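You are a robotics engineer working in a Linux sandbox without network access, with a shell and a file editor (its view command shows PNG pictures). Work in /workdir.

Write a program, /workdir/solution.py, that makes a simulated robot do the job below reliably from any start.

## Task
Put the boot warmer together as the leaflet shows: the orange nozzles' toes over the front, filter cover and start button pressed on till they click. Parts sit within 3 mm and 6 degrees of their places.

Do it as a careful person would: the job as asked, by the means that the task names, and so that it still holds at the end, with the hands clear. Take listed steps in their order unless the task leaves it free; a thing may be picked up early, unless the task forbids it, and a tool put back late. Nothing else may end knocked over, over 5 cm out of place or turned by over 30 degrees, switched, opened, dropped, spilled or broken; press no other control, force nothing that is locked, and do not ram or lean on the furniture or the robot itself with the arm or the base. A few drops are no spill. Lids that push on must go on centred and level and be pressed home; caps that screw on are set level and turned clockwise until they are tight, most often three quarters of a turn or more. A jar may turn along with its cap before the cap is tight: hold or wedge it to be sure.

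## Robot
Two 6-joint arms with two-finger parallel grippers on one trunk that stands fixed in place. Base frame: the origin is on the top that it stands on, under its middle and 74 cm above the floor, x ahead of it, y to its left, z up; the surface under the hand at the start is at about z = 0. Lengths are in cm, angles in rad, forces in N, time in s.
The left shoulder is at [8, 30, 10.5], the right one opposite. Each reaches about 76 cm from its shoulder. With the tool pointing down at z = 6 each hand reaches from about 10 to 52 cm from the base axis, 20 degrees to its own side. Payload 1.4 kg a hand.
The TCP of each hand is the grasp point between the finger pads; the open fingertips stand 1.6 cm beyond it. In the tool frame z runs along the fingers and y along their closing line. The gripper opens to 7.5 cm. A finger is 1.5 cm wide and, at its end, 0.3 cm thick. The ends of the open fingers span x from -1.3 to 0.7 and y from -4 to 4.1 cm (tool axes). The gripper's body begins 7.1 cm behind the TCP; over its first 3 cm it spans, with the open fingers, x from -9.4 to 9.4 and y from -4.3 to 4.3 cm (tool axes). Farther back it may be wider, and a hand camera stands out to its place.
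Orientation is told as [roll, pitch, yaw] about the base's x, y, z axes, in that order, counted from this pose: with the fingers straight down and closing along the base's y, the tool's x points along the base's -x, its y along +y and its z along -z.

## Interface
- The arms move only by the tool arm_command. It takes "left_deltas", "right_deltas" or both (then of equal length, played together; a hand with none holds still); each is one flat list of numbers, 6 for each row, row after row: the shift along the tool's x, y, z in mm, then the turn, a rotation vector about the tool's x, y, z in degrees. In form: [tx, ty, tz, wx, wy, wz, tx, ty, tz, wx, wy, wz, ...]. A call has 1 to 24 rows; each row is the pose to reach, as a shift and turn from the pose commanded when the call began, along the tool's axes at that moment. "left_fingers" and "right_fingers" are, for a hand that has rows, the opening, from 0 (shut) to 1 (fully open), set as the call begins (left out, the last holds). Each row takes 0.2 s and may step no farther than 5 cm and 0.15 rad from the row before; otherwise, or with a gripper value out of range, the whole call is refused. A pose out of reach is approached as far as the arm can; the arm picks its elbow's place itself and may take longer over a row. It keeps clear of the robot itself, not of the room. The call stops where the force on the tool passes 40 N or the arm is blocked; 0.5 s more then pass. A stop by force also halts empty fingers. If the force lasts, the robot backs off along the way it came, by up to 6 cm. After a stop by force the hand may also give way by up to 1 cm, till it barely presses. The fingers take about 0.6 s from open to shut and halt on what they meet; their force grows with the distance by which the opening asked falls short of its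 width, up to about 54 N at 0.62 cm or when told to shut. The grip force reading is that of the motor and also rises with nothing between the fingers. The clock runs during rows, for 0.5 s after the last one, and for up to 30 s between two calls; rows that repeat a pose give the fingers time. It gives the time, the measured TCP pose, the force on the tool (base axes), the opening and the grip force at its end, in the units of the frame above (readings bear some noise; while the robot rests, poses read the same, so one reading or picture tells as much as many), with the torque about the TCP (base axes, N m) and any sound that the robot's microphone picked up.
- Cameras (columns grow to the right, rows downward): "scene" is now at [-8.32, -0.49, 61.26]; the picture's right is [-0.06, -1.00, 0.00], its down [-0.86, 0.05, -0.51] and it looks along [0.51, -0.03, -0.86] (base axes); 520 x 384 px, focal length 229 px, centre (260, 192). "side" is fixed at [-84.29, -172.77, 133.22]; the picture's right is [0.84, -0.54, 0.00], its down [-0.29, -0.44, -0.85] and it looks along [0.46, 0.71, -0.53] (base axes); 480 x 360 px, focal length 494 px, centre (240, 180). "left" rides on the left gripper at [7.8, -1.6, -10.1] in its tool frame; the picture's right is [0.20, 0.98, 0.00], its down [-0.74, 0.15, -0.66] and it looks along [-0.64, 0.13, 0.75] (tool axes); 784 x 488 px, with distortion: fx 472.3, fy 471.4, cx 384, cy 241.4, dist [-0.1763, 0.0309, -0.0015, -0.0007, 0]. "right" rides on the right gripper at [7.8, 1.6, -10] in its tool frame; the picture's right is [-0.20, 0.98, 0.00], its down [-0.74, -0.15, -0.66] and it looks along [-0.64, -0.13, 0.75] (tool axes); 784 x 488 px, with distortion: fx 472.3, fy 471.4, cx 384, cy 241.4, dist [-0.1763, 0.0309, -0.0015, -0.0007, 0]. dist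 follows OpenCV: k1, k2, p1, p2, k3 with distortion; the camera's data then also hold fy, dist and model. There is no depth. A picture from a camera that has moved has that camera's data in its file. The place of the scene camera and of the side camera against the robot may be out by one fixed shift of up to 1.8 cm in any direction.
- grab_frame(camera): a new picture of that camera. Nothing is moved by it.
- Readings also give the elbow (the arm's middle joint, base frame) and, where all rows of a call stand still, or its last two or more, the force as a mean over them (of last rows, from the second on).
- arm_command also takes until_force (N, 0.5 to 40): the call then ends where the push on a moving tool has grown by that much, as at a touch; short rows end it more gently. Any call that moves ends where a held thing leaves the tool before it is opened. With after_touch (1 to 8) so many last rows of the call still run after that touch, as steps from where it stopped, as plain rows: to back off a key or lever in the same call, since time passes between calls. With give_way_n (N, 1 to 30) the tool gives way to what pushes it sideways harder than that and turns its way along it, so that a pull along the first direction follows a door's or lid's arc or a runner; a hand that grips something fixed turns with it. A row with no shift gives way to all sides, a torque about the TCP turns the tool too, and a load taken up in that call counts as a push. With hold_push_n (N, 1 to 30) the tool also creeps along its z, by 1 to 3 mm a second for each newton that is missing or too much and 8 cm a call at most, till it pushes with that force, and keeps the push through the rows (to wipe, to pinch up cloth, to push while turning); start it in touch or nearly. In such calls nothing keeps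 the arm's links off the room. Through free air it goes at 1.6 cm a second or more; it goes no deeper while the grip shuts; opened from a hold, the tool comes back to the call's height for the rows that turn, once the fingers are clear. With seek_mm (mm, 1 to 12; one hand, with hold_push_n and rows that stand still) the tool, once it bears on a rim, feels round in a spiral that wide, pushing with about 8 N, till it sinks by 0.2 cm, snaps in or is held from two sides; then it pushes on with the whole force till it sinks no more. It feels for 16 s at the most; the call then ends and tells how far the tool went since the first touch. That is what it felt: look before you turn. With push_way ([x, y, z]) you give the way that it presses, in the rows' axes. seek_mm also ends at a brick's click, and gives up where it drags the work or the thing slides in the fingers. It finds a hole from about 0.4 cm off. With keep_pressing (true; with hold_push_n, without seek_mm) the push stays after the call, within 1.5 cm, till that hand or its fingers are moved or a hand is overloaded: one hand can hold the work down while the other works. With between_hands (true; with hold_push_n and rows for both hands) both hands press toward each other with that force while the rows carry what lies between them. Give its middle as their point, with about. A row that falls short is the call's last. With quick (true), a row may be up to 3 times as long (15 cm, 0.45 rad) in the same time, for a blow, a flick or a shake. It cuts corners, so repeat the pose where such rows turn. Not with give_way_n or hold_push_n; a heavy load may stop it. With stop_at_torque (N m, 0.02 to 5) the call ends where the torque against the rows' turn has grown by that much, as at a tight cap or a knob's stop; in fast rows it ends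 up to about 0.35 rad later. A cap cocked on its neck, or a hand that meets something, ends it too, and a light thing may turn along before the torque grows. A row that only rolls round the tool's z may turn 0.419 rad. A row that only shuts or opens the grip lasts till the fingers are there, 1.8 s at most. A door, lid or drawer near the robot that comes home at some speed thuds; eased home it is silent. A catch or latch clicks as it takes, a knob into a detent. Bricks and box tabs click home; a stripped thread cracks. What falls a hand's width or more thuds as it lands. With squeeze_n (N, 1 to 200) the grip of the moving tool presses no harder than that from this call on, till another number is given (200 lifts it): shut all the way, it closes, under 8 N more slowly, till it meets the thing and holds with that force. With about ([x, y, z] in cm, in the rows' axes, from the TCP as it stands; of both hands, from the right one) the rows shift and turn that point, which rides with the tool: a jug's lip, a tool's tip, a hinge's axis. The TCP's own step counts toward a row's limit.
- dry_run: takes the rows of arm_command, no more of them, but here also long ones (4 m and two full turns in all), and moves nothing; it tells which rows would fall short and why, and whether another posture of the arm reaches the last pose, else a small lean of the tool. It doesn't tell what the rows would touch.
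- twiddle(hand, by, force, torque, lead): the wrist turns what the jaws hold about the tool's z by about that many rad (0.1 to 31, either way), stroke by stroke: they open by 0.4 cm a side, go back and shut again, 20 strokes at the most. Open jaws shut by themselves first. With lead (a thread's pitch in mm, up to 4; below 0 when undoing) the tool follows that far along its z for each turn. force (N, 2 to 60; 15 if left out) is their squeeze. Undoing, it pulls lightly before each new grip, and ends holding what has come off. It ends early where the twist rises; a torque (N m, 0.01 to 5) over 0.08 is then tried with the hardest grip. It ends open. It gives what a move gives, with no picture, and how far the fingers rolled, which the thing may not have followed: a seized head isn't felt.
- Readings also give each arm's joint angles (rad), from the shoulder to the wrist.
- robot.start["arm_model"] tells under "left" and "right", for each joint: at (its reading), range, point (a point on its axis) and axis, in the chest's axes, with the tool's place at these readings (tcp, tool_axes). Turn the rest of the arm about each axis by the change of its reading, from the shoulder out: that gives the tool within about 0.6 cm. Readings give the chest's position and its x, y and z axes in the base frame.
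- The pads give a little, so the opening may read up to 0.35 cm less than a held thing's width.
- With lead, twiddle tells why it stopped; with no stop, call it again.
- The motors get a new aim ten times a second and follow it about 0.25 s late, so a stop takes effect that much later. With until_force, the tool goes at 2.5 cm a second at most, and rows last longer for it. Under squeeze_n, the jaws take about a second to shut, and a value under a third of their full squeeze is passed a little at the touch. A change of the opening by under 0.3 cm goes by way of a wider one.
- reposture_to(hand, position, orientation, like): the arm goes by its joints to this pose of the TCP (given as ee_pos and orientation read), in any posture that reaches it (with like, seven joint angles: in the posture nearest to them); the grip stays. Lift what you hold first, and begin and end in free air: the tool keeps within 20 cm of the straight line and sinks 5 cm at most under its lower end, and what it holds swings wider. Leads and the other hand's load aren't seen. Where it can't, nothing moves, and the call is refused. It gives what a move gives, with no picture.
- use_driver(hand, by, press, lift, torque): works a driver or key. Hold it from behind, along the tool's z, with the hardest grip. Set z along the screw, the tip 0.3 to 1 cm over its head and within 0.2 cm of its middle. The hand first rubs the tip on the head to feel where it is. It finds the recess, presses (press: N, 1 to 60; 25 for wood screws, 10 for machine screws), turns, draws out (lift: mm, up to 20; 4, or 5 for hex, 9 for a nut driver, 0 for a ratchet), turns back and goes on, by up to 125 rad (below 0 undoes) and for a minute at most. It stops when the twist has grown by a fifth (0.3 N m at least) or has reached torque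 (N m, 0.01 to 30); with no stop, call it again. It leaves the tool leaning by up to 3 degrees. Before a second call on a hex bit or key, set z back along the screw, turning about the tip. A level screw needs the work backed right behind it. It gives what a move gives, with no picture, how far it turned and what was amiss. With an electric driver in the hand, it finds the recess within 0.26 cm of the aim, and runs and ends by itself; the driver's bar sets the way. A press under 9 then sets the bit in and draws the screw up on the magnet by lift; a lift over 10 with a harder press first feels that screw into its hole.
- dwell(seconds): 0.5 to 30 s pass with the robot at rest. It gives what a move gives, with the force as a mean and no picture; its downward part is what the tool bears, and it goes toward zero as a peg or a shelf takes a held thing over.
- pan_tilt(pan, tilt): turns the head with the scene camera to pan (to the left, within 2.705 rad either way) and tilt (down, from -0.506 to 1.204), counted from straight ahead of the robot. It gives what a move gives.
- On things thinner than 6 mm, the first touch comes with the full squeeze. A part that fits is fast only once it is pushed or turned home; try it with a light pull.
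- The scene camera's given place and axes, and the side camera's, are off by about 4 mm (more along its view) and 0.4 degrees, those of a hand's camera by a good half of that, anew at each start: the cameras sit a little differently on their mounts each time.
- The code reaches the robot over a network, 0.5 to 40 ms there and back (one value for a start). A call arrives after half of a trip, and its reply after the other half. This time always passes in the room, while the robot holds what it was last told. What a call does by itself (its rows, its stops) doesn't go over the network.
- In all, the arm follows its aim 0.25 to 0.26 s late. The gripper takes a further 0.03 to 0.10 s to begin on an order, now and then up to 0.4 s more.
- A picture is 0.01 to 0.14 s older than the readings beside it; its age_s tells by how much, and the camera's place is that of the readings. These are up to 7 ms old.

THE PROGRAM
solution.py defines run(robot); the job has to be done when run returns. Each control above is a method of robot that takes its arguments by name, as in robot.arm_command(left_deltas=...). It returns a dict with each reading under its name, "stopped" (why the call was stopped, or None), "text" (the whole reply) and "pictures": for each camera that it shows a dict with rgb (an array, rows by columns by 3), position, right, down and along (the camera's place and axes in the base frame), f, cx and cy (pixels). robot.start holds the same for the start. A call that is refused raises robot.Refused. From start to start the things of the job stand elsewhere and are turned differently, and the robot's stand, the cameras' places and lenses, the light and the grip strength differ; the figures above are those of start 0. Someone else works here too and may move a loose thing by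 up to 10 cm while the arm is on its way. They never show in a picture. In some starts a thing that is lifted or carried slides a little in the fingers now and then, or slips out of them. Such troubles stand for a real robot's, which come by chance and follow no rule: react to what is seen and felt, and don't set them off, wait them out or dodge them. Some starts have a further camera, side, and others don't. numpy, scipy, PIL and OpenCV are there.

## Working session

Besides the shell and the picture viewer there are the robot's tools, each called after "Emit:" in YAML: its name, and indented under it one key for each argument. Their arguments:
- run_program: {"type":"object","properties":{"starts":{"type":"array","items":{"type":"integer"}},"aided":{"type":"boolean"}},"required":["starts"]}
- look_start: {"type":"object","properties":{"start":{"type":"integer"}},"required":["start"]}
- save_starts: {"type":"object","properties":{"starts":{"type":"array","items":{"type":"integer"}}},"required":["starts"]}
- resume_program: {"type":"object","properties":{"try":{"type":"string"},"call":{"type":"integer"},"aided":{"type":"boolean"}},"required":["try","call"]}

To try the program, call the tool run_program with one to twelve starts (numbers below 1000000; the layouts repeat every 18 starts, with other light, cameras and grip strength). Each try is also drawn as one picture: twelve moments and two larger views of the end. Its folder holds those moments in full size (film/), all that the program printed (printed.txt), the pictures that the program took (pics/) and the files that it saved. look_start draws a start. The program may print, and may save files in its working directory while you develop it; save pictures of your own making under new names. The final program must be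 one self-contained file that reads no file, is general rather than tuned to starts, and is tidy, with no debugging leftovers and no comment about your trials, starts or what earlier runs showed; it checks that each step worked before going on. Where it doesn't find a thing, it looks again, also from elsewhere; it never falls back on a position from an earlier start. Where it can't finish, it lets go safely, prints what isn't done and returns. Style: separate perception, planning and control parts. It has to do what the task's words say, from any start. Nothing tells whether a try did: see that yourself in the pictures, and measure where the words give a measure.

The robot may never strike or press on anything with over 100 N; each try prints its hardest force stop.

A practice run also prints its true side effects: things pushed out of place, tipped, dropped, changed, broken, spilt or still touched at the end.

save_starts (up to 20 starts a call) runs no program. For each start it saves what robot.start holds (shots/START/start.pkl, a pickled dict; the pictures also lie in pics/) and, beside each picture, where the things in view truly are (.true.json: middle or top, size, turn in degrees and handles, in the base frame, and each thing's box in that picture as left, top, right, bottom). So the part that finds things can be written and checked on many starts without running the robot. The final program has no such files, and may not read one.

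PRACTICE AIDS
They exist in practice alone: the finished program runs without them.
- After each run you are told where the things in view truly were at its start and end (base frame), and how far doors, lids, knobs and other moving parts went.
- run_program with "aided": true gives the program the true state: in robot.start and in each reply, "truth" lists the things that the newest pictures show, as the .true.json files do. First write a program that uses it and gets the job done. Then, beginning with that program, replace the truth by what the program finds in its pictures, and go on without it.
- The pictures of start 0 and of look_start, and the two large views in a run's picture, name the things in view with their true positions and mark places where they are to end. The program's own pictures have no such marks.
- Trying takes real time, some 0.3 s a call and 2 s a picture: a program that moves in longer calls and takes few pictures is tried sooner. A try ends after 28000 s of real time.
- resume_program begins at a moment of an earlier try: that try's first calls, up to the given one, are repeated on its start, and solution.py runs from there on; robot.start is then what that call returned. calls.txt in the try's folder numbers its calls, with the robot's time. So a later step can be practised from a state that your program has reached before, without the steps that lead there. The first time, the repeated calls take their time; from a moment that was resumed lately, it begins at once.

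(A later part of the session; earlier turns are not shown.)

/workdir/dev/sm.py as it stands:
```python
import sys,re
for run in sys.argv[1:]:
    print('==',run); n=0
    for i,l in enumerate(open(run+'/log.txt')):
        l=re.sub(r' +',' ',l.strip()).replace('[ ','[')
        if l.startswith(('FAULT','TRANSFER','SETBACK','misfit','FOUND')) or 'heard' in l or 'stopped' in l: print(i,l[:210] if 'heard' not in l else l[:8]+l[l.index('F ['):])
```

Emit:
run_program:
  starts: [170,171,172,173,174,175,176,177,178,179]
  aided: true

```text
start 170: the program ran to its end; ended at 778 s after 455 calls; force stops 0; side effects: none; picture: runs/026_start170/film.png
truly, at the start (base frame, cm): boot warmer base middle [27.8, 5.1, 3.6], turned 97.0 degrees; drip pan middle [48.3, 26.8, 0.8], turned -4.0 degrees; long grey tube middle [5.0, 13.1, 5.2], turned 142.0 degrees; long grey tube middle [12.5, 46.3, 5.2], turned -147.0 degrees; long grey tube middle [11.5, -12.7, 5.2], turned -143.0 degrees; long grey tube middle [44.5, 4.4, 5.2], turned 160.0 degrees; short black tube middle [19.7, 37.6, 3.7], turned -84.0 degrees; orange boot nozzle middle [33.7, 35.6, 3.2], turned -88.0 degrees; teal glove nozzle middle [35.0, 42.3, 3.4], turned -135.0 degrees; short black tube middle [56.5, -30.9, 3.7], turned -30.0 degrees; orange boot nozzle middle [45.5, -15.8, 3.2], turned -66.0 degrees; teal glove nozzle middle [44.1, -8.1, 3.4], turned -86.0 degrees; air filter middle [32.9, -15.0, 1.6], turned -96.0 degrees; cedar cartridge middle [38.7, -30.6, 1.6], turned 116.0 degrees; filter cover middle [26.1, -38.7, 1.9], turned 20.0 degrees; start button middle [27.4, 43.6, 0.9], turned -94.0 degrees
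truly, at the end (base frame, cm): boot warmer base middle [27.8, 5.1, 3.6], turned 97.0 degrees; drip pan middle [23.6, 4.6, 5.8], turned -84.0 degrees; long grey tube middle [24.9, -6.0, 10.6], turned 92.0 degrees; long grey tube middle [22.4, 15.3, 10.6], turned 70.0 degrees; long grey tube middle [24.1, 1.1, 10.6], turned -123.0 degrees; long grey tube middle [23.2, 8.2, 10.6], turned 151.0 degrees; short black tube middle [22.4, 15.3, 17.6], turned -84.0 degrees; orange boot nozzle middle [26.3, -6.0, 22.6], turned 94.0 degrees; teal glove nozzle middle [24.2, 1.1, 17.3], turned 79.0 degrees; short black tube middle [25.0, -6.0, 17.6], turned 19.0 degrees; orange boot nozzle middle [23.8, 15.5, 22.6], turned 96.0 degrees; teal glove nozzle middle [23.2, 8.2, 17.3], turned -65.0 degrees; air filter middle [33.7, -3.3, 6.6], turned -83.0 degrees; cedar cartridge middle [33.2, 1.1, 6.6], turned 170.0 degrees; filter cover middle [33.4, -1.3, 6.9], turned 96.0 degrees; start button middle [31.7, 15.1, 5.9], turned -144.0 degrees
The boot warmer is put together.

start 171: the program ran to its end; ended at 238 s after 62 calls; force stops 0; side effects: none; picture: runs/026_start171/film.png
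truly, at the start (base frame, cm): boot warmer base middle [34.5, -9.7, 3.6], turned -91.0 degrees; drip pan middle [34.2, 11.8, 0.8], turned -1.0 degrees; long grey tube middle [16.7, 31.0, 5.2], turned 81.0 degrees; long grey tube middle [2.0, 15.9, 5.2], turned 115.0 degrees; long grey tube middle [39.7, -31.6, 5.2], turned -69.0 degrees; long grey tube middle [41.6, -45.0, 5.2], turned -14.0 degrees; short black tube middle [40.0, 22.9, 3.7], turned 163.0 degrees; orange boot nozzle middle [30.0, 21.0, 3.2], turned -66.0 degrees; teal glove nozzle middle [21.0, 23.9, 3.4], turned -68.0 degrees; short black tube middle [30.8, -51.0, 3.7], turned 26.0 degrees; orange boot nozzle middle [34.2, -38.6, 3.2], turned -85.0 degrees; teal glove nozzle middle [29.6, -32.3, 3.4], turned -102.0 degrees; air filter middle [16.0, -24.9, 1.6], turned -111.0 degrees; cedar cartridge middle [6.1, -6.6, 1.6], turned -139.0 degrees; filter cover middle [19.9, -48.7, 1.9], turned -4.0 degrees; start button middle [31.3, 34.6, 0.9], turned 34.0 degrees
truly, at the end (base frame, cm): boot warmer base middle [34.5, -9.7, 3.6], turned -91.0 degrees; drip pan middle [41.5, 9.0, 0.8], turned 2.0 degrees; long grey tube middle [16.7, 31.0, 5.2], turned 81.0 degrees; long grey tube middle [2.0, 15.9, 5.2], turned 115.0 degrees; long grey tube middle [39.7, -31.6, 5.2], turned -69.0 degrees; long grey tube middle [41.6, -45.0, 5.2], turned -14.0 degrees; short black tube middle [40.0, 22.9, 3.7], turned 163.0 degrees; orange boot nozzle middle [22.9, 42.1, 3.2], turned -60.0 degrees; teal glove nozzle middle [21.0, 23.9, 3.4], turned -68.0 degrees; short black tube middle [30.8, -51.0, 3.7], turned 26.0 degrees; orange boot nozzle middle [34.2, -38.6, 3.2], turned -85.0 degrees; teal glove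 nozzle middle [29.6, -32.3, 3.4], turned -102.0 degrees; air filter middle [16.0, -24.9, 1.6], turned -111.0 degrees; cedar cartridge middle [6.1, -6.6, 1.6], turned -139.0 degrees; filter cover middle [19.9, -48.7, 1.9], turned -4.0 degrees; start button middle [31.3, 34.6, 0.9], turned 34.0 degrees
Setback: the left arm has met something.
Cannot go on: there is no way to take the drip pan to its place.
Not done: drip pan, cedar cartridge, air filter, start button, filter cover, grey tube, grey tube, grey tube, grey tube, teal nozzle, teal nozzle, black tube, black tube, orange nozzle, orange nozzle.

start 172: the program ran to its end; ended at 794 s after 454 calls; force stops 0; side effects: none; picture: runs/026_start172/film.png
truly, at the start (base frame, cm): boot warmer base middle [31.3, 13.1, 3.6], turned 30.0 degrees; drip pan middle [27.4, 37.2, 0.8], turned -1.0 degrees; long grey tube middle [7.7, 48.3, 5.2], turned -127.0 degrees; long grey tube middle [45.8, 61.9, 5.2], turned 150.0 degrees; long grey tube middle [11.9, -8.1, 5.2], turned -28.0 degrees; long grey tube middle [45.2, -13.4, 5.2], turned 91.0 degrees; short black tube middle [13.4, 55.4, 3.7], turned 45.0 degrees; orange boot nozzle middle [27.5, 46.1, 3.2], turned -61.0 degrees; teal glove nozzle middle [46.6, 45.6, 3.4], turned -123.0 degrees; short black tube middle [47.4, -23.2, 3.7], turned -136.0 degrees; orange boot nozzle middle [30.3, -14.4, 3.2], turned -73.0 degrees; teal glove nozzle middle [46.7, -6.5, 3.4], turned -94.0 degrees; air filter middle [35.6, -7.8, 1.6], turned 28.0 degrees; cedar cartridge middle [58.9, -6.8, 1.6], turned -176.0 degrees; filter cover middle [35.0, -23.2, 1.9], turned -174.0 degrees; start button middle [16.7, 48.8, 0.9], turned 72.0 degrees
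truly, at the end (base frame, cm): boot warmer base middle [31.3, 13.1, 3.6], turned 30.0 degrees; drip pan middle [29.1, 16.6, 5.8], turned 30.0 degrees; long grey tube middle [32.3, 18.5, 10.6], turned 139.0 degrees; long grey tube middle [26.0, 14.9, 10.6], turned 101.0 degrees; long grey tube middle [38.6, 22.1, 10.6], turned 34.0 degrees; long grey tube middle [19.8, 11.2, 10.6], turned 136.0 degrees; short black tube middle [38.5, 22.1, 17.6], turned -24.0 degrees; orange boot nozzle middle [20.5, 10.2, 22.6], turned 29.0 degrees; teal glove nozzle middle [32.3, 18.5, 17.3], turned -155.0 degrees; short black tube middle [19.9, 11.3, 17.6], turned -75.0 degrees; orange boot nozzle middle [39.2, 20.9, 22.6], turned 30.0 degrees; teal glove nozzle middle [26.0, 14.9, 17.3], turned -44.0 degrees; air filter middle [25.9, 4.3, 6.6], turned 37.0 degrees; cedar cartridge middle [29.6, 6.6, 6.6], turned -175.0 degrees; filter cover middle [27.7, 5.4, 6.9], turned -150.0 degrees; start button middle [42.0, 13.5, 6.0], turned -30.0 degrees
The boot warmer is put together.

start 173: the program ran to its end; ended at 740 s after 431 calls; force stops 0; side effects: none; picture: runs/026_start173/film.png
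truly, at the start (base frame, cm): boot warmer base middle [34.4, -3.3, 3.6], turned -89.0 degrees; drip pan middle [16.3, -8.1, 0.8], turned -103.0 degrees; long grey tube middle [49.1, 35.4, 5.2], turned 97.0 degrees; long grey tube middle [49.5, 42.9, 5.2], turned -127.0 degrees; long grey tube middle [49.1, -17.1, 5.2], turned -100.0 degrees; long grey tube middle [51.2, -49.1, 5.2], turned -175.0 degrees; short black tube middle [51.2, 24.7, 3.7], turned 171.0 degrees; orange boot nozzle middle [23.0, 25.3, 3.2], turned -55.0 degrees; teal glove nozzle middle [38.3, 35.9, 3.4], turned -93.0 degrees; short black tube middle [44.0, -29.8, 3.7], turned 157.0 degrees; orange boot nozzle middle [26.3, -33.6, 3.2], turned -104.0 degrees; teal glove nozzle middle [34.6, -23.6, 3.4], turned -90.0 degrees; air filter middle [22.7, -26.3, 1.6], turned -84.0 degrees; cedar cartridge middle [48.9, -39.7, 1.6], turned 178.0 degrees; filter cover middle [42.3, -40.0, 1.9], turned 94.0 degrees; start button middle [38.2, 30.2, 0.9], turned -85.0 degrees
truly, at the end (base frame, cm): boot warmer base middle [34.4, -3.3, 3.6], turned -89.0 degrees; drip pan middle [38.5, -3.2, 5.8], turned -89.0 degrees; long grey tube middle [38.4, 7.6, 10.6], turned 60.0 degrees; long grey tube middle [38.4, 0.4, 10.6], turned 144.0 degrees; long grey tube middle [38.8, -14.0, 10.6], turned -94.0 degrees; long grey tube middle [38.6, -6.8, 10.6], turned -98.0 degrees; short black tube middle [38.4, 7.6, 17.6], turned 140.0 degrees; orange boot nozzle middle [37.4, -14.0, 22.6], turned -88.0 degrees; teal glove nozzle middle [38.5, 0.4, 17.3], turned -165.0 degrees; short black tube middle [38.7, -14.0, 17.6], turned -153.0 degrees; orange boot nozzle middle [37.1, 7.6, 22.6], turned -89.0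 degrees; teal glove nozzle middle [38.7, -6.9, 17.3], turned -65.0 degrees; air filter middle [29.3, 5.7, 6.6], turned -17.0 degrees; cedar cartridge middle [29.4, 1.3, 6.6], turned -120.0 degrees; filter cover middle [29.4, 3.6, 6.9], turned -89.0 degrees; start button middle [29.6, -12.9, 5.9], turned 141.0 degrees
The boot warmer is put together.

start 174: the program ran to its end; ended at 710 s after 404 calls; force stops 0; side effects: none; picture: runs/026_start174/film.png
truly, at the start (base frame, cm): boot warmer base middle [35.0, 16.4, 3.6], turned -91.0 degrees; drip pan middle [37.8, 36.9, 0.8], turned 0.0 degrees; long grey tube middle [58.1, 56.1, 5.2], turned -117.0 degrees; long grey tube middle [52.0, 45.2, 5.2], turned 42.0 degrees; long grey tube middle [48.0, 10.3, 5.2], turned 87.0 degrees; long grey tube middle [42.2, -3.2, 5.2], turned -1.0 degrees; short black tube middle [49.2, 23.7, 3.7], turned 102.0 degrees; orange boot nozzle middle [18.4, 39.3, 3.2], turned -108.0 degrees; teal glove nozzle middle [32.8, 46.9, 3.4], turned -116.0 degrees; short black tube middle [13.9, -3.7, 3.7], turned 76.0 degrees; orange boot nozzle middle [39.2, -12.8, 3.2], turned -115.0 degrees; teal glove nozzle middle [33.2, -4.3, 3.4], turned -131.0 degrees; air filter middle [25.4, -3.5, 1.6], turned 119.0 degrees; cedar cartridge middle [14.6, 16.2, 1.6], turned -101.0 degrees; filter cover middle [33.8, -21.5, 1.9], turned 17.0 degrees; start button middle [39.3, 55.4, 0.9], turned -67.0 degrees
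truly, at the end (base frame, cm): boot warmer base middle [35.0, 16.4, 3.6], turned -91.0 degrees; drip pan middle [39.1, 16.4, 5.8], turned -91.0 degrees; long grey tube middle [39.1, 5.5, 10.6], turned -144.0 degrees; long grey tube middle [39.3, 27.1, 10.6], turned 22.0 degrees; long grey tube middle [39.3, 19.9, 10.6], turned 105.0 degrees; long grey tube middle [39.2, 12.8, 10.6], turned 29.0 degrees; short black tube middle [39.1, 5.5, 17.6], turned 174.0 degrees; orange boot nozzle middle [38.1, 27.1, 22.6], turned -90.0 degrees; teal glove nozzle middle [39.3, 20.0, 17.3], turned -175.0 degrees; short black tube middle [39.3, 27.1, 17.6], turned 153.0 degrees; orange boot nozzle middle [37.9, 5.5, 22.6], turned -91.0 degrees; teal glove nozzle middle [39.2, 12.8, 17.3], turned -120.0 degrees; air filter middle [30.3, 25.5, 6.6], turned 154.0 degrees; cedar cartridge middle [30.2, 21.1, 6.6], turned -119.0 degrees; filter cover middle [30.3, 23.4, 6.9], turned 89.0 degrees; start button middle [29.9, 6.9, 5.9], turned -137.0 degrees
Setback: the orange nozzle has moved.
The boot warmer is put together.

start 175: the program ran to its end; ended at 932 s after 541 calls; force stops 0; side effects: none; picture: runs/026_start175/film.png
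truly, at the start (base frame, cm): boot warmer base middle [30.8, -4.4, 3.6], turned -90.0 degrees; drip pan middle [19.9, 17.7, 0.8], turned 0.0 degrees; long grey tube middle [41.6, 37.1, 5.2], turned 133.0 degrees; long grey tube middle [28.7, 40.9, 5.2], turned 74.0 degrees; long grey tube middle [44.4, -12.3, 5.2], turned 164.0 degrees; long grey tube middle [9.3, -6.1, 5.2], turned -50.0 degrees; short black tube middle [39.3, 19.2, 3.7], turned -120.0 degrees; orange boot nozzle middle [22.5, 24.6, 3.2], turned -94.0 degrees; teal glove nozzle middle [35.4, 26.9, 3.4], turned -86.0 degrees; short black tube middle [4.2, -16.1, 3.7], turned -73.0 degrees; orange boot nozzle middle [38.4, -29.0, 3.2], turned 105.0 degrees; teal glove nozzle middle [27.7, -23.9, 3.4], turned 97.0 degrees; air filter middle [14.8, -15.9, 1.6], turned -109.0 degrees; cedar cartridge middle [25.8, -38.1, 1.6], turned -52.0 degrees; filter cover middle [16.4, -46.3, 1.9], turned 83.0 degrees; start button middle [29.6, 26.5, 0.9], turned -13.0 degrees
truly, at the end (base frame, cm): boot warmer base middle [30.8, -4.4, 3.6], turned -90.0 degrees; drip pan middle [34.9, -4.4, 5.8], turned -90.0 degrees; long grey tube middle [35.0, 6.4, 10.6], turned 73.0 degrees; long grey tube middle [35.0, -8.0, 10.6], turned -19.0 degrees; long grey tube middle [35.0, -15.2, 10.6], turned 166.0 degrees; long grey tube middle [35.0, -0.8, 10.6], turned -18.0 degrees; short black tube middle [35.1, -15.2, 17.6], turned -118.0 degrees; orange boot nozzle middle [33.8, -15.2, 22.6], turned -88.0 degrees; teal glove nozzle middle [35.0, -8.0, 17.3], turned -131.0 degrees; short black tube middle [34.9, 6.4, 17.6], turned -83.0 degrees; orange boot nozzle middle [33.7, 6.4, 22.6], turned -90.0 degrees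; teal glove nozzle middle [35.0, -0.8, 17.3], turned 97.0 degrees; air filter middle [26.0, 4.6, 6.6], turned -46.0 degrees; cedar cartridge middle [26.0, 0.3, 6.6], turned 37.0 degrees; filter cover middle [26.0, 2.6, 6.9], turned -89.0 degrees; start button middle [25.8, -13.9, 5.9], turned -103.0 degrees
Setback: the start button does not go in.
Setback: the grey tube has moved.
The boot warmer is put together.

start 176: the program ran to its end; ended at 811 s after 465 calls; force stops 0; side effects: none; picture: runs/026_start176/film.png
truly, at the start (base frame, cm): boot warmer base middle [23.3, -6.6, 3.6], turned 167.0 degrees; drip pan middle [32.7, 11.5, 0.8], turned -5.0 degrees; long grey tube middle [46.6, 21.6, 5.2], turned -53.0 degrees; long grey tube middle [22.2, 35.9, 5.2], turned 2.0 degrees; long grey tube middle [28.3, -24.0, 5.2], turned -43.0 degrees; long grey tube middle [46.2, -52.3, 5.2], turned -112.0 degrees; short black tube middle [39.2, 19.9, 3.7], turned 107.0 degrees; orange boot nozzle middle [25.5, 20.8, 3.2], turned -94.0 degrees; teal glove nozzle middle [36.8, 29.5, 3.4], turned 20.0 degrees; short black tube middle [39.5, -26.5, 3.7], turned 127.0 degrees; orange boot nozzle middle [31.6, -36.7, 3.2], turned -96.0 degrees; teal glove nozzle middle [30.5, -30.5, 3.4], turned -84.0 degrees; air filter middle [13.0, -23.9, 1.6], turned -72.0 degrees; cedar cartridge middle [40.3, -44.6, 1.6], turned -40.0 degrees; filter cover middle [25.3, -48.8, 1.9], turned 67.0 degrees; start button middle [11.8, 17.1, 0.9], turned -93.0 degrees
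truly, at the end (base frame, cm): boot warmer base middle [23.3, -6.6, 3.6], turned 167.0 degrees; drip pan middle [22.4, -10.8, 5.8], turned -13.0 degrees; long grey tube middle [18.8, -9.9, 10.6], turned -103.0 degrees; long grey tube middle [11.8, -8.2, 10.6], turned -138.0 degrees; long grey tube middle [33.0, -13.2, 10.6], turned -18.0 degrees; long grey tube middle [25.9, -11.5, 10.6], turned -7.0 degrees; short black tube middle [11.8, -8.2, 17.6], turned 44.0 degrees; orange boot nozzle middle [33.2, -12.0, 22.6], turned 167.0 degrees; teal glove nozzle middle [25.9, -11.5, 17.3], turned -39.0 degrees; short black tube middle [32.9, -13.2, 17.6], turned 154.0 degrees; orange boot nozzle middle [12.1, -7.0, 22.6], turned 167.0 degrees; teal glove nozzle middle [18.7, -9.9, 17.3], turned -89.0 degrees; air filter middle [33.4, -3.9, 6.6], turned 88.0 degrees; cedar cartridge middle [29.0, -3.1, 6.6], turned 36.0 degrees; filter cover middle [31.2, -3.5, 6.9], turned 167.0 degrees; start button middle [15.2, 0.4, 5.9], turned -141.0 degrees
Setback: the left arm cannot reach that far.
The boot warmer is put together.

start 177: the program ran to its end; ended at 847 s after 465 calls; force stops 0; side effects: none; picture: runs/026_start177/film.png
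truly, at the start (base frame, cm): boot warmer base middle [34.8, -14.0, 3.6], turned -89.0 degrees; drip pan middle [45.4, 18.5, 0.8], turned 98.0 degrees; long grey tube middle [49.7, -2.0, 5.2], turned 104.0 degrees; long grey tube middle [20.1, -6.4, 5.2], turned 103.0 degrees; long grey tube middle [43.8, -38.7, 5.2], turned -156.0 degrees; long grey tube middle [20.8, -33.9, 5.2], turned -147.0 degrees; short black tube middle [14.6, 18.6, 3.7], turned -135.0 degrees; orange boot nozzle middle [14.1, 9.1, 3.2], turned -122.0 degrees; teal glove nozzle middle [22.5, 17.0, 3.4], turned -144.0 degrees; short black tube middle [56.3, -41.7, 3.7], turned 18.0 degrees; orange boot nozzle middle [34.2, -42.7, 3.2], turned 124.0 degrees; teal glove nozzle middle [35.4, -33.9, 3.4], turned -91.0 degrees; air filter middle [16.6, -23.9, 1.6], turned -80.0 degrees; cedar cartridge middle [10.9, -42.5, 1.6], turned 77.0 degrees; filter cover middle [31.1, -57.0, 1.9], turned 126.0 degrees; start button middle [35.9, 17.9, 0.9], turned 36.0 degrees
truly, at the end (base frame, cm): boot warmer base middle [34.8, -14.0, 3.6], turned -89.0 degrees; drip pan middle [38.9, -13.9, 5.8], turned 91.0 degrees; long grey tube middle [38.8, -3.2, 10.6], turned 95.0 degrees; long grey tube middle [39.3, -24.7, 10.6], turned 58.0 degrees; long grey tube middle [39.1, -17.5, 10.6], turned -139.0 degrees; long grey tube middle [38.9, -10.3, 10.6], turned -103.0 degrees; short black tube middle [38.8, -3.1, 17.6], turned -138.0 degrees; orange boot nozzle middle [38.0, -24.8, 22.6], turned -89.0 degrees; teal glove nozzle middle [39.1, -17.5, 17.3], turned 140.0 degrees; short black tube middle [39.3, -24.7, 17.6], turned 39.0 degrees; orange boot nozzle middle [37.5, -3.1, 22.6], turned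 -89.0 degrees; teal glove nozzle middle [39.0, -10.3, 17.3], turned -120.0 degrees; cedar cartridge middle [30.0, -9.5, 6.6], turned 97.0 degrees; filter cover middle [29.9, -7.1, 6.9], turned -88.0 degrees; start button middle [30.1, -23.6, 5.9], turned -2.0 degrees
Setback: the cedar cartridge has moved.
Setback: the cedar cartridge is not where it was.
The boot warmer is put together.

start 178: the program ran to its end; ended at 758 s after 434 calls; force stops 0; side effects: none; picture: runs/026_start178/film.png
truly, at the start (base frame, cm): boot warmer base middle [39.1, -23.1, 3.6], turned -86.0 degrees; drip pan middle [37.8, -3.1, 0.8], turned 0.0 degrees; long grey tube middle [46.0, 7.8, 5.2], turned -54.0 degrees; long grey tube middle [52.7, 19.3, 5.2], turned 24.0 degrees; long grey tube middle [48.8, -50.2, 5.2], turned 95.0 degrees; long grey tube middle [14.4, -33.1, 5.2], turned 85.0 degrees; short black tube middle [7.8, -9.3, 3.7], turned 59.0 degrees; orange boot nozzle middle [28.9, 5.3, 3.2], turned 152.0 degrees; teal glove nozzle middle [37.1, 12.7, 3.4], turned -71.0 degrees; short black tube middle [11.7, -47.1, 3.7], turned -78.0 degrees; orange boot nozzle middle [29.2, -53.1, 3.2], turned -78.0 degrees; teal glove nozzle middle [36.6, -43.8, 3.4], turned -89.0 degrees; air filter middle [19.8, -45.1, 1.6], turned 9.0 degrees; cedar cartridge middle [25.2, -60.4, 1.6], turned -38.0 degrees; filter cover middle [41.5, -58.9, 1.9], turned -25.0 degrees; start button middle [36.3, 19.6, 0.9], turned -53.0 degrees
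truly, at the end (base frame, cm): boot warmer base middle [39.1, -23.1, 3.6], turned -86.0 degrees; drip pan middle [43.2, -22.8, 5.8], turned 94.0 degrees; long grey tube middle [43.9, -33.7, 10.6], turned -108.0 degrees; long grey tube middle [43.5, -26.5, 10.6], turned -36.0 degrees; long grey tube middle [43.1, -19.2, 10.6], turned 152.0 degrees; long grey tube middle [42.6, -12.0, 10.6], turned -77.0 degrees; short black tube middle [43.9, -33.6, 17.6], turned -8.0 degrees; orange boot nozzle middle [41.3, -12.1, 22.6], turned -86.0 degrees; teal glove nozzle middle [43.5, -26.5, 17.3], turned -150.0 degrees; short black tube middle [42.6, -12.0, 17.6], turned 34.0 degrees; orange boot nozzle middle [42.7, -33.7, 22.6], turned -86.0 degrees; teal glove nozzle middle [43.2, -19.2, 17.3], turned -97.0 degrees; air filter middle [33.7, -14.3, 6.6], turned 114.0 degrees; cedar cartridge middle [34.1, -18.7, 6.6], turned 42.0 degrees; filter cover middle [33.9, -16.4, 6.9], turned 93.0 degrees; start button middle [34.7, -32.9, 5.9], turned -76.0 degrees
The boot warmer is put together.

start 179: the program ran to its end; ended at 764 s after 448 calls; force stops 0; side effects: none; picture: runs/026_start179/film.png
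truly, at the start (base frame, cm): boot warmer base middle [28.9, -15.4, 3.6], turned 176.0 degrees; drip pan middle [27.2, 8.2, 0.8], turned 9.0 degrees; long grey tube middle [38.8, 21.4, 5.2], turned 1.0 degrees; long grey tube middle [9.0, 7.6, 5.2], turned 13.0 degrees; long grey tube middle [35.1, -44.6, 5.2], turned 110.0 degrees; long grey tube middle [49.3, -27.4, 5.2], turned 75.0 degrees; short black tube middle [56.6, 26.5, 3.7], turned 136.0 degrees; orange boot nozzle middle [22.1, 20.0, 3.2], turned 157.0 degrees; teal glove nozzle middle [41.0, 32.0, 3.4], turned -87.0 degrees; short black tube middle [51.2, -52.8, 3.7], turned 149.0 degrees; orange boot nozzle middle [41.8, -36.8, 3.2], turned -92.0 degrees; teal glove nozzle middle [36.7, -30.2, 3.4], turned -109.0 degrees; air filter middle [27.9, -35.2, 1.6], turned -116.0 degrees; cedar cartridge middle [43.1, -53.6, 1.6], turned 99.0 degrees; filter cover middle [25.1, -51.2, 1.9], turned 170.0 degrees; start button middle [32.5, 26.9, 0.9], turned -54.0 degrees
truly, at the end (base frame, cm): boot warmer base middle [28.9, -15.4, 3.6], turned 176.0 degrees; drip pan middle [28.7, -19.5, 5.8], turned -4.0 degrees; long grey tube middle [17.8, -18.8, 10.6], turned -47.0 degrees; long grey tube middle [32.3, -19.8, 10.6], turned -61.0 degrees; long grey tube middle [25.1, -19.4, 10.6], turned 164.0 degrees; long grey tube middle [39.4, -20.3, 10.6], turned 88.0 degrees; short black tube middle [39.4, -20.3, 17.6], turned 16.0 degrees; orange boot nozzle middle [17.9, -17.6, 22.6], turned 176.0 degrees; teal glove nozzle middle [32.2, -19.8, 17.3], turned -150.0 degrees; short black tube middle [17.8, -18.9, 17.6], turned -149.0 degrees; orange boot nozzle middle [39.5, -19.0, 22.6], turned 176.0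 degrees; teal glove nozzle middle [25.1, -19.3, 17.3], turned -107.0 degrees; air filter middle [38.3, -11.2, 6.6], turned -84.0 degrees; cedar cartridge middle [33.9, -10.9, 6.6], turned 139.0 degrees; filter cover middle [36.2, -11.1, 6.9], turned 176.0 degrees; start button middle [19.8, -9.8, 5.9], turned -132.0 degrees
Setback: the black tube has moved.
The boot warmer is put together.
```

```bash
cd /workdir; python3 dev/vd.py runs/026*| cut -c1-200; python3 dev/sm.py runs/026_start171 | cut -c1-260; grep -n "TRANSFER\|SETBACK\|IMPASSE\|CHECK" runs/026_start171/log.txt
```

```text
runs/026_start170 OK  xy 0.20 z 0.05 toes [-3.0, -1.0]  | The boot warmer is put together.
runs/026_start171 BAD xy 53.75 z 19.40 toes [6.0, 6.0] ['drip pan [-18.82   2.47  -5.  ] t0', 'long grey tube [32.61  1.38 -5.35] t0', 'long grey tube [25.41  1.38 -5.35] t0', 'long grey tube [18.21  
runs/026_start172 BAD xy 0.17 z 0.10 toes [-1.0, 0.0] ['start button [-0.03 -0.    0.1 ] t0'] | The boot warmer is put together.
runs/026_start173 OK  xy 0.14 z 0.05 toes [0.0, 1.0]  | The boot warmer is put together.
runs/026_start174 OK  xy 0.20 z 0.05 toes [1.0, 0.0]  | Setback: the orange nozzle has moved. The boot warmer is put together.
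runs/026_start175 OK  xy 0.10 z 0.05 toes [0.0, 2.0]  | Setback: the start button does not go in. Setback: the grey tube has moved. The boot warmer is put together.
runs/026_start176 OK  xy 0.17 z 0.05 toes [0.0, 0.0]  | Setback: the left arm cannot reach that far. The boot warmer is put together.
runs/026_start177 BAD xy 0.14 z 0.05 toes [0.0, 0.0] ['unseen air filter'] | Setback: the cedar cartridge has moved. Setback: the cedar cartridge is not where it was. The boot warmer is put together.
runs/026_start178 OK  xy 0.19 z 0.05 toes [0.0, 0.0]  | The boot warmer is put together.
runs/026_start179 OK  xy 0.13 z 0.05 toes [0.0, 0.0]  | Setback: the black tube has moved. The boot warmer is put together.
== runs/026_start171
8 FOUND base[34.5 -9.7 3.4]t0 leafl[58.7 -16. 12.5]t0 pan[34.2 11.7 0.8]t0 teal[21.1 23.9 3.4]t0 teal[29.6 -32.4 3.4]t0 butto[31.4 34.6 0.9]t0 grey[39.8 -31.7 5.2]t0 cover[19.9 -49. 1.9]t0 air[16. -25.1 1.5]t0 gr
25 FOUND cedar[6. -6.6 1.5]t0 MISSING []
27 TRANSFER drip pan left at [34.2 11.9 -0. ] -> slot [38.7 -9.7 5. ] lean 0 tilt 30 wide 7.5 cost 0.5 real 115s
35 SETBACK the left arm has met something
43 FOUND pan[40.2 8.9 0.8]t180 MISSING []
47 TRANSFER orange nozzle left at [31.2 21.5 -0. ] -> table [23.6 42.6 0. ] lean 0 tilt 10 wide 4.9 cost 3.9 real 276s
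70 FOUND MISSING ['drip pan']
73 FOUND MISSING ['drip pan']
76 FOUND pan[40.7 9. 0.2]t178 MISSING []
5:CHECKPOINT 4
28:TRANSFER drip pan left at [34.2 11.9 -0. ] -> slot [38.7 -9.7  5. ] lean 0 tilt 30 wide 7.5 cost 0.5 real 115s
36:SETBACK the left arm has met something
37:CHECKPOINT 31
41:IMPASSE there is no way to take the drip pan to its place
42:CHECKPOINT 34
48:TRANSFER orange nozzle left at [31.2 21.5 -0. ] -> table [23.6 42.6  0. ] lean 0 tilt 10 wide 4.9 cost 3.9 real 276s
65:CHECKPOINT 54
68:IMPASSE there is no way to take the drip pan to its place
69:CHECKPOINT 56
79:IMPASSE there is no way to take the drip pan to its place
```

```bash
cd /workdir; cat src/40_planning.py
```

```text
# ======================================================================================
# Planning
# ======================================================================================

STANDOFF, LIFT, HOVER = 6.5, 3.5, 2.5
STOP_COST = 3.0


@dataclass
class Grasp:
    """A grip with one anchor and one tilt of the hand."""
    tool: np.ndarray  # the tool's pose in the thing's frame
    width: float
    wide: float       # opening with which to reach round the thing
    cost: float

    @property
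    def loose(self):
        """Opening with which to let go of the thing."""
        return min(self.wide, self.width + 1.3)


def grasps_of(kind, room, step=10, fallen=False, astray=False):
    """The grasps, at tilts that many degrees apart, in which the thing stays clear of the gripper's body.

    What has fallen over may also be taken from its underside, and what lies astray by the spare anchors.
    """
    tilts = range(-180, 180, step) if fallen else range(-90, 91, step)
    grasps = [Grasp(shift(*anchor) @ hand_pose(grip.azimuth, tilt * DEG) @ shift(z=-grip.depth), grip.width,
                    min(FULL_OPENING, grip.width + room),
                    norm(np.subtract(anchor, grip.anchors[0]) * (0.6, 0.6, 0.25)) + min(0.8 * ((tilt - 12) * DEG) ** 2, 2)
                    + 0.5 * (2.2 - min(room, FULL_OPENING - grip.width)))
              for grip in kind.grips for anchor in grip.anchors + grip.spares * astray for tilt in tilts]
    balls = LINK_BALLS[3]
    return [grasp for grasp in grasps if (kind.shape.distance(carry(grasp.tool, balls[:, :3])) - balls[:, 3]).min() > 0.3]


@dataclass
class Transfer:
    """One move of a part, to its slot or, where it needs another grasp first, to a pose on the table."""
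    hand: Hand
    body: Body
    grasp: Grasp
    facing: np.ndarray  # the equivalent of the body's pose to which the grasp applies
    goal: np.ndarray
    slot: Slot
    cost: float

    def pick_pose(self):
        return self.body.pose() @ self.facing @ self.grasp.tool


class Planner:
    """Clearances, free paths, viewpoints and grasps, for the world as it is estimated."""

    LEAST_GAP, LEAST_SLACK = 0.15, 0.07
    GRASP_SETS = (2.2, 10), (1.1, 5)  # room round the part and step of the tilts: first the easy, then the narrow grasps
    JOINT_REACH = np.array([40.0, 40.0, 35.0, 22.0, 17.0, 10.0])

    def __init__(self, world):
        self.world = world
        self.random = np.random.default_rng(0)
        self.imagined = []  # obstacles that are not there yet
        self.floor = 0.0    # raised while things may stand about unseen

    def seat(self, slot):
        return self.world.base.pose() @ slot.seat

    def misfit(self, body, slot):
        """How far a body is from sitting in a slot: aside, above its seat, and turned or leaning."""
        seats = self.seat(slot) @ (slot.kind.turns() if slot.kind.symmetry else np.eye(4)[None])
        errors = inverse(seats) @ body.pose()
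        angle = norm(to_twist(errors)[:, 3:]).min() if slot.kind.symmetry else lean_of(errors[0])
        return norm(errors[0, :2, 3]), errors[0, 2, 3], angle

    def gaps(self, centres, radii, obstacles, cap):
        """Least distance of each row of balls from the obstacles, given as (shape, pose)."""
        least = np.full(len(centres), cap)
        middles = centres.mean(1)
        reaches = (norm(centres - middles[:, None]) + radii).max(1)
        for shape, placed in obstacles:
            back = inverse(placed)
            rows = np.nonzero(shape.box_distance(carry(back, middles)) - reaches < least)[0]
            if len(rows):
                local = carry(back, centres[rows])
                distance = shape.box_distance(local) - radii
                close = distance < least[rows, None]
                distance[close] = shape.distance(local[close]) - np.broadcast_to(radii, close.shape)[close]
                least[rows] = np.minimum(least[rows], distance.min(1))
        return least

    def clearance(self, hand, q, opening, load=None, ignore=(), cap=4.0):
        """Least distance of the arm and its load (shape, pose in the tool) from all else, for rows of joints."""
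        bodies = [body for body in self.world.bodies if body.parent is not hand and body not in ignore]
        obstacles = [(body.shape, body.pose()) for body in bodies] + self.imagined
        tool = hand.links(q)[3]
        centres, radii = hand.balls(q)
        fingers = np.vstack([np.vstack([skin, FINGER_TIP]) + (0, side * opening / 2, 0) for side, skin in FINGER_SKINS.items()])
        points = fingers if load is None else np.vstack([fingers, carry(load[1], load[0].skin)])
        points = carry(tool, points)
        upper, fore, wrist = np.cumsum([len(balls) for balls in LINK_BALLS[:3]])
        least = np.minimum((centres[..., 2] - radii)[:, upper:].min(1), points[..., 2].min(1)) - self.floor
        shoulder = len(SHOULDER_BALLS)  # it hardly strays, so a gap there counts threefold
        least = np.minimum.reduce([least, 3 * self.gaps(centres[:, :shoulder], radii[:shoulder], obstacles, cap / 3),
                                   self.gaps(centres[:, shoulder:fore], radii[shoulder:fore], obstacles, cap),
                                   self.gaps(centres[:, fore:], radii[fore:], obstacles, cap),
                                   self.gaps(points, 0.0, obstacles, cap)])
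        for leaflet in self.world.all_of(LEAFLET):
            wall = leaflet.shape.high[0] - 2
            least = np.minimum(least, wall - carry(inverse(leaflet.pose()), centres)[..., 0].max(1) - 2)
        ends = np.concatenate([centres[:, wrist:], points[:, ::5]], 1)
        end_radii = np.r_[radii[wrist:], np.zeros(ends.shape[1] - len(radii[wrist:]))]
        own = norm(ends[:, :, None] - centres[:, None, :upper]) - np.maximum(end_radii, 1.0)[:, None] - radii[:upper]
        other = self.world.other(hand)
        moving = np.vstack([np.column_stack(other.balls(other.q)), np.column_stack(other.fist(other.q))])
        foreign = np.vstack([POLE_BALLS, other.column(), moving])
        return np.minimum.reduce([least, own.min((1, 2)), self.ball_gap(ends, end_radii, self.feet()),
                                  self.ball_gap(centres, radii, foreign) - 1.0, self.ball_gap(ends, end_radii, foreign) - 0.3,
                                  self.ball_gap(*hand.fist(q), moving) - 1.0])

    def feet(self):
        return np.vstack([POLE_BALLS[:1]] + [hand.foot() for hand in self.world.hands])

    @staticmethod
    def ball_gap(centres, radii, balls):
        distance = cdist(centres.reshape(-1, 3), balls[:, :3]) - balls[:, 3]
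        return (distance.min(1).reshape(centres.shape[:2]) - radii).min(1)

    def clearance_now(self, hand, q, cap=4.0):
        """Clearance with the present opening and load."""
        load = (hand.held.shape, hand.held.local) if hand.held else None
        return self.clearance(hand, q, hand.opening, load, cap=cap)

    def segment(self, start, end, step=1.2):
        count = int(np.ceil(norm((end - start) * self.JOINT_REACH) / step)) + 1
        return np.linspace(start, end, max(count, 2))

    def path(self, hand, goal):
        """Corners of a free path in joint space, or None; near its ends it may be as tight as they are."""
        ends = np.array([hand.q, goal])
        room = self.clearance_now(hand, ends)
        if room[1] < 0:
            return None

        def passes(q, margin):
            away = norm((q[:, None] - ends) * self.JOINT_REACH)
            needed = np.minimum(margin, (room - 0.15 - 0.1 * np.abs(room) + 0.08 * away).min(1))
            return self.clearance_now(hand, q, margin + 0.1) >= needed

        for margin, tries in ((3.5, 120), (2.2, 300), (1.2, 900)):
            paths = []
            while len(paths) < 3 and (corners := self.connect(hand, ends, lambda q: passes(q, margin), tries)):
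                paths.append(self.shorten(corners, lambda q: passes(q, margin)))
                if self.length(paths[-1]) < 1.4 * self.length(ends) + 15:
                    break
            if paths:
                return min(paths, key=self.length)
        return None

    def length(self, corners):
        return norm(np.diff(corners, axis=0) * self.JOINT_REACH).sum()

    def connect(self, hand, ends, passes, tries):
        """Grows a random tree from either end until the two meet."""
        trees = [([end], [None]) for end in ends]

        def grow(tree, target):
            nodes, parents = tree
            nearest = int(np.argmin(norm((np.array(nodes) - target) * self.JOINT_REACH)))
            steps = self.segment(nodes[nearest], target)[1:]
            reached = 0
            for chunk in np.split(steps, [4, 20]):
                free = passes(chunk) if len(chunk) else np.ones(0, bool)
                reached += int(np.cumprod(free).sum())
                if not free.all():
                    break
            for index in sorted({reached // 2, reached} - {0}):
                nodes.append(steps[index - 1])
                parents.append(nearest)
            return reached == len(steps)

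        def branch(tree):
            nodes, parents = tree
            chain = [len(nodes) - 1]
            while parents[chain[-1]] is not None:
                chain.append(parents[chain[-1]])
            return [nodes[index] for index in chain]

        for number in range(tries):
            if grow(trees[number % 2], trees[1 - number % 2][0][-1]):
                return branch(trees[0])[::-1] + branch(trees[1])[1:]
            nodes = trees[number % 2][0]
            grow(trees[number % 2], self.sample(hand, nodes[self.random.integers(len(nodes))]))
        return None

    def sample(self, hand, near):
        """Random joint angles, mostly with the tool raised from where it is at the given ones."""
        kinematics = hand.kinematics
        rise = self.random.normal((0, 0, 7), (3, 3, 4))
        q = kinematics.joints(shift(*rise) @ kinematics.tool(near) @ from_twist(np.r_[0, 0, 0, self.random.normal(0, 0.12, 3)]))
        if self.random.random() < 0.4 or np.isnan(q).any():
            q = near + self.random.normal((0, -0.25, 0, -0.1, 0, 0), 0.35)
        low = np.maximum(kinematics.low + self.LEAST_SLACK, [-np.inf, -0.8, 0.6, -np.inf, -np.inf, -np.inf])
        return np.clip(q, low, kinematics.high - self.LEAST_SLACK)

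    def shorten(self, corners, passes):
        corners = list(corners)
        for number in range(24):
            if len(corners) == 2:
                break
            first, last = (0, len(corners) - 2) if number == 0 else np.sort(self.random.choice(len(corners) - 1, 2, replace=False))
            a, b = self.random.random(2) * (number % 2)
            start = corners[first] + a * (corners[first + 1] - corners[first])
            end = corners[last + 1] + b * (corners[last] - corners[last + 1])
            if passes(self.segment(start, end)).all():
                corners[first + 1:last + 1] = [start, end] if number % 2 else []
        return corners

    def posture_cost(self, hand, tools):
        """Joint readings for tool poses and their awkwardness, which is infinite out of reach."""
        q = hand.joints(tools)
        slack = np.minimum(hand.kinematics.slack(q), hand.kinematics.slack(q + hand.bend(q, hand.errors)) + 0.03)
        cost = 12 * np.maximum(0.25 - slack, 0) ** 2 + 0.5 * (q[..., 4] - np.pi / 2) ** 2 + 0.1 * q[..., 5] ** 2
        cost += 1.5 * np.maximum(1.1 - q[..., 2], 0) ** 2
        for barred in hand.barred:
            cost += 4 * np.exp(-(norm(q - barred) / 0.2) ** 2)
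        return q, np.where((slack > self.LEAST_SLACK) & (q[..., 1] > -0.9), cost, np.inf)

    def views(self, hand, target, distance):
        """Ways for the hand's camera to see a point past the fingers: joints, cost, side, tilt and eye.

        It costs more to see it from another distance or toward the picture's edge; the arm is not to swing behind the robot.
        """
        ahead = np.arctan2(*(target - hand.kinematics.origin)[1::-1])
        sides, tilts, ranges = box(np.arange(-90, 91, 15) * DEG, np.arange(-20, 61, 10) * DEG, (0.8, 1.0, 1.25, 1.6)).T
        ways = box((0, -0.28, 0.28, -0.55, 0.55), (-0.2, -0.38), [1])
        rays = distance * ranges[:, None] * unit(ways)[:, None]
        tools = shift(*target) @ hand_pose(ahead + sides, tilts) @ pose(position=-carry(hand.camera.local, rays))
        q, cost = self.posture_cost(hand, tools)
        cost += np.maximum(ranges, ranges ** -2) + 3 * norm(ways - ways[0])[:, None]
        cost[np.abs(q[..., 0]) > 1.6] = np.inf
        eyes = (tools @ hand.camera.local)[..., :3, 3]
        return q.reshape(-1, 6), cost.ravel(), np.tile(sides, len(ways)), np.tile(tilts, len(ways)), eyes.reshape(-1, 3)

    def in_sight(self, hand, eye, points, subject):
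        """The share of the points that neither the other arm nor a thing, but for the subject, hides."""
        other = self.world.other(hand)
        balls = np.vstack([POLE_BALLS, other.column(), np.column_stack(other.balls(other.q))])
        rays = points - eye
        along = np.clip((balls[:, :3] - eye) @ rays.T / (rays * rays).sum(1), 0, 1)
        shown = (norm(eye + along[..., None] * rays - balls[:, None, :3]) > balls[:, 3:]).all(0)
        for thing in other.fingers() + [body for body in self.world.bodies if body is not subject]:
            back = inverse(thing.pose())
            shown &= ~thing.shape.hides(carry(back, eye), carry(back, points))
        return shown.mean()

    def best_view(self, hand, q, cost, eyes, points, subject, margin):
        """The cheapest of the views that is free and shows the points, or None."""
        best, least = None, np.inf
        for index in np.argsort(cost)[:np.isfinite(cost).sum()]:
            if cost[index] >= least:
                break
            if self.clearance_now(hand, q[index, None], margin + 1)[0] > margin:
                shown = self.in_sight(hand, eyes[index], points, subject)
                if shown > 0.3 and cost[index] + 4 * (1 - shown) < least:
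                    best, least = q[index], cost[index] + 4 * (1 - shown)
        return best

    def viewpoint(self, hand, target, distance, subject=None, side=0.0, tilt=25 * DEG, margin=4.0):
        """Joints at which the hand's camera sees a point; side and tilt are wishes."""
        q, cost, sides, tilts, eyes = self.views(hand, target, distance)
        cost += (sides - side) ** 2 + (tilts - tilt) ** 2
        return self.best_view(hand, q, cost, eyes, target + ring(1.5, 0, corners=6), subject, margin)

    def cross_view(self, hand, body):
        """Joints at which the hand's camera sees a body from above, across the line of sight of the other hand's."""
        target = body.pose()[:3, 3]
        q, cost, _, _, eyes = self.views(hand, target, 26)
        sight = unit(target - self.world.other(hand).camera.pose()[:3, 3])
        rays = unit(target - eyes)
        cost = 0.4 * cost + 2 * (rays @ sight) ** 2 + 8 * (rays[:, 2] + 0.55) ** 2
        return self.best_view(hand, q, cost, eyes, carry(body.pose(), body.shape.skin), body, 3.0)

    @staticmethod
    def nudge(hand, body, retry):
        """How far to aim beside a slot at each retry: first along the line of sight, which is judged worst."""
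        x, y = 0.15 * unit((body.middle() - hand.camera.pose()[:3, 3])[:2])
        return np.array([(0, 0), (x, y), (-x, -y), (-y, x), (y, -x)][retry % 5])

    def station_costs(self, hand, body, grasps, poses, rise, placing):
        """Cost of taking a body from each pose (or of leaving it there) with each grasp."""
        costs = np.full((len(grasps), len(poses)), np.inf)
        for number, grasp in enumerate(grasps):
            tools = poses @ grasp.tool
            level = np.nonzero((np.abs(tools[:, 2, 1]) < (0.6 if body.kind.symmetry else 0.2)) & (tools[:, 2, 2] < 0.05))[0]
            empty = [tools[level] @ shift(z=-back) for back in (0, STANDOFF / 2, STANDOFF)]
            laden = [shift(z=height) @ tools[level] for height in (1.2, rise / 2 + 0.6, rise)]
            q, cost = self.posture_cost(hand, np.array(empty + laden))
            cost = cost.max(0, initial=0)
            usable = np.isfinite(cost)
            if not usable.any():
                continue
            opening = (grasp.loose if placing else grasp.wide) + 0.4
            gaps = self.clearance(hand, q[:, usable].reshape(-1, 6), opening, None, [body], 2.5).reshape(6, -1)
            if not placing:
                gaps[0] = np.minimum(gaps[0], self.clearance(hand, q[0, usable], grasp.width, None, [body], 0.5))
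            tight = 2.5 * np.maximum(1.3 - gaps[1:].min(0), 0) ** 2 + 0.3 * (2.5 - gaps[2]) ** 2
            costs[number, level[usable]] = np.where(gaps.min(0) > self.LEAST_GAP, cost[usable] + tight, np.inf)
        return costs

    def slot_costs(self, body, grasps, slot):
        """Poses in which a body fills a slot, and the costs by hand, grasp and pose."""
        poses, rise = self.seat(slot) @ shift(z=slot.drop) @ slot.kind.turns(), slot.depth + slot.hurdle + HOVER
        return poses, np.array([self.station_costs(hand, body, grasps, poses, rise, True) for hand in self.world.hands])

    def pick_costs(self, body, grasps, placed):
        poses = placed @ body.kind.equivalents()
        return np.array([self.station_costs(hand, body, grasps, poses, LIFT, False) for hand in self.world.hands])

    def hardest_slot(self, slots, bodies):
        """The slot that would be hardest to reach once the others are filled."""
        def cost(slot):
            self.imagined = [(other.kind.shape, self.seat(other)) for other in slots if other is not slot]
            grasps = grasps_of(slot.kind, 2.2, 15)
            costs = self.slot_costs(next(body for body in bodies if body.kind is slot.kind), grasps, slot)[1].min(2)
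            self.imagined = []
            return np.minimum(costs.min(1), 20).sum()
        return max(slots, key=cost) if len(slots) > 1 else slots[0]

    def transfer(self, bodies, slot, aversion):
        """The best next move toward filling a slot with one of the bodies; None if there is none."""
        options = []
        for room, step in self.GRASP_SETS:
            if min((option.cost for option in options), default=np.inf) > 2:
                options += self.direct_moves(bodies, grasps_of(slot.kind, room, step), slot, aversion)
        for room, step in self.GRASP_SETS:
            if min(option.cost for option in options) > 6:
                options += [self.detour(body, room, step, slot, aversion) for body in bodies]
        best = min(options, key=lambda option: option.cost)
        return best if np.isfinite(best.cost) else None

    def direct_moves(self, bodies, grasps, slot, aversion):
        goals, place = self.slot_costs(bodies[0], grasps, slot)
        return [self.best_move(body, grasps, place, goals, slot, aversion) for body in bodies]

    def make_room(self, body, aversion):
        """A move that takes the nearest loose part away from a body that is hemmed in, or None."""
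        def gap(other):
            return self.gaps(carry(body.pose(), body.shape.skin)[None], 0.0, [(other.shape, other.pose())], 9.0)[0]
        loose = [other for other in self.world.bodies if other.kind.grips and other.parent is None and other is not body]
        for other in sorted(loose, key=gap):
            if gap(other) < 7:
                move = self.detour(other, 1.4, 10, None, aversion)
                if np.isfinite(move.cost):
                    return move
        return None

    def best_move(self, body, grasps, onward, goals, slot, aversion):
        """The cheapest pick, given the onward costs by hand, grasp and goal."""
        pick = self.pick_costs(body, grasps, body.pose())
        extra = [[grasp.cost + aversion(hand, body, grasp) for grasp in grasps] for hand in self.world.hands]
        total = pick.min(2) + onward.min(2) + extra
        h, g = np.unravel_index(np.argmin(total), total.shape)
        return Transfer(self.world.hands[h], body, grasps[g], body.kind.equivalents()[np.argmin(pick[h, g])],
                        goals[np.argmin(onward[h, g])], slot, total[h, g])

    def elbow_room(self, body, points, cap):
        """Least distance of each row of points from the other things and from the robot's feet."""
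        obstacles = [(other.shape, other.pose()) for other in self.world.bodies if other is not body]
        return np.minimum(self.gaps(points, 0.0, obstacles, cap), self.ball_gap(points, 0.0, self.feet()) - 3)

    def free_spots(self, body):
        """Places on the table with room round them, a few within easy reach of either arm and of both."""
        spots = box(np.arange(12, 48, 1.5), np.arange(-42, 43, 1.5), [1.0])
        room = self.elbow_room(body, spots[:, None], 10.0)
        room = np.where(room > 4.0, room + self.random.normal(0, 0.3, len(room)), -np.inf)
        left, right = (np.abs(norm(spots - hand.kinematics.origin) - 32) for hand in self.world.hands)
        chosen = []
        for stretch in (np.maximum(left, right), left, right) * 2:
            best = np.argmax(room - 0.3 * stretch)
            if np.isfinite(room[best]):
                chosen.append(spots[best] * [1, 1, 0])
                room[norm(spots - chosen[-1]) < 9] = -np.inf
        return chosen

    def stops(self, body, rests):
        """Poses in which a body can be set down in these ways."""
        kind, stops = body.kind, []
        for spot, rest in itertools.product(self.free_spots(body), rests):
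            yaws = np.arange(0, 360, 360 if kind.symmetry == 0 and abs(rest[2, 2]) > 0.99 else 30) * DEG
            stops.extend(shift(*spot) @ turn("z", yaws) @ rest)
        return [stop for stop in stops if self.elbow_room(body, carry(stop, kind.shape.skin)[None], 3.0)[0] > 1.5]

    def detour(self, body, room, step, slot, aversion):
        """The first move of the cheapest way to the slot (if any) that sets the body down for a new grasp."""
        kind, fallen = body.kind, lean_of(body.pose()) > 1.0
        grasps = grasps_of(kind, room, step, fallen, astray=body.parent is not None or bool(fallen and room < 2))
        own = np.array([grasp.cost for grasp in grasps])
        stops = self.stops(body, kind.rests() if fallen else kind.rests()[:1])
        if not stops:
            return Transfer(None, body, None, None, None, None, np.inf)
        goals = (np.array(stops)[:, None] @ kind.turns()).reshape(-1, 4, 4)
        costs = np.array([self.station_costs(hand, body, grasps, goals, LIFT, False) for hand in self.world.hands])
        at_stop = costs.reshape(2, len(grasps), len(stops), -1).min(3)
        to_go = direct = self.slot_costs(body, grasps, slot)[1].min(2) if slot else np.zeros((2, len(grasps)))
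        for _ in range(2):
            from_stop = STOP_COST + (at_stop + (to_go + own)[..., None]).min((0, 1))
            to_go = np.minimum(direct, (at_stop + from_stop).min(2))
        return self.best_move(body, grasps, costs + np.repeat(from_stop, len(kind.turns())), goals, None, aversion)

    def onward(self, transfer, slots):
        """The best goal for a held part as it now sits in the fingers: one of the slots, else the table."""
        hand, body = transfer.hand, transfer.body
        grasp = replace(transfer.grasp, tool=inverse(body.local))
        options = [(slot, self.seat(slot) @ body.kind.turns()) for slot in slots if slot.kind is body.kind]
        if stops := self.stops(body, body.kind.rests()):
            options.append((None, (np.array(stops)[:, None] @ body.kind.turns()).reshape(-1, 4, 4)))
        moves = []
        for slot, goals in options:
            rise = slot.depth + slot.hurdle + HOVER if slot else LIFT
            costs = self.station_costs(hand, body, [grasp], shift(z=0.7) @ goals, rise, True)[0]
            costs += 0 if slot else 6 + 4 * lean_of(goals)
            moves.append(replace(transfer, grasp=grasp, goal=goals[np.argmin(costs)], slot=slot, cost=costs.min()))
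        best = min(moves, key=lambda move: move.cost, default=None)
        return best if best and np.isfinite(best.cost) else None

    def press_pose(self, body, aversion):
        """The hand, and its pose in a part's frame, that presses the middle of its top with shut fingers."""
        azimuths, tilts, _ = box(np.arange(0, 360, 15) * DEG, np.arange(10, 61, 10) * DEG, [0]).T
        tools = shift(z=body.shape.high[2]) @ hand_pose(azimuths, tilts) @ shift(*-FINGER_TIP[1])
        options = []
        for hand in self.world.hands:
            q, cost = self.posture_cost(hand, np.array([shift(z=height) @ body.pose() @ tools for height in (0, LIFT)]))
            for index in np.nonzero(np.isfinite(cost.max(0)))[0]:
                gap = self.clearance(hand, q[:, index], 0.0, None, [body], 2.0).min()
                reach = norm(hand.kinematics.tool(q[0, index])[:2, 3] - hand.kinematics.origin[:2])
                total = cost[:, index].max() + tilts[index] ** 2 + (2 - gap) ** 2 + reach / 50 + aversion(hand, body, None)
                options += [(total, hand, tools[index])] if gap > self.LEAST_GAP else []
        return min(options, key=lambda option: option[0])[1:] if options else None

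    def way_out(self, hand):
        """A pose that the tool reaches on a straight line out of a tight spot, or None."""
        here, best, most = hand.pose(), None, -np.inf
        for up, back in ((4, 0), (0, 5), (3, 3), (2, 0)):
            end = shift(z=up) @ here @ shift(z=-back)
            q = hand.joints(between(here, end, np.linspace(0.15, 1, 6)))
            if hand.kinematics.slack(q).min() > 0 and (room := self.clearance_now(hand, q, 1.5).sum()) > most:
                best, most = end, room
        return best
```

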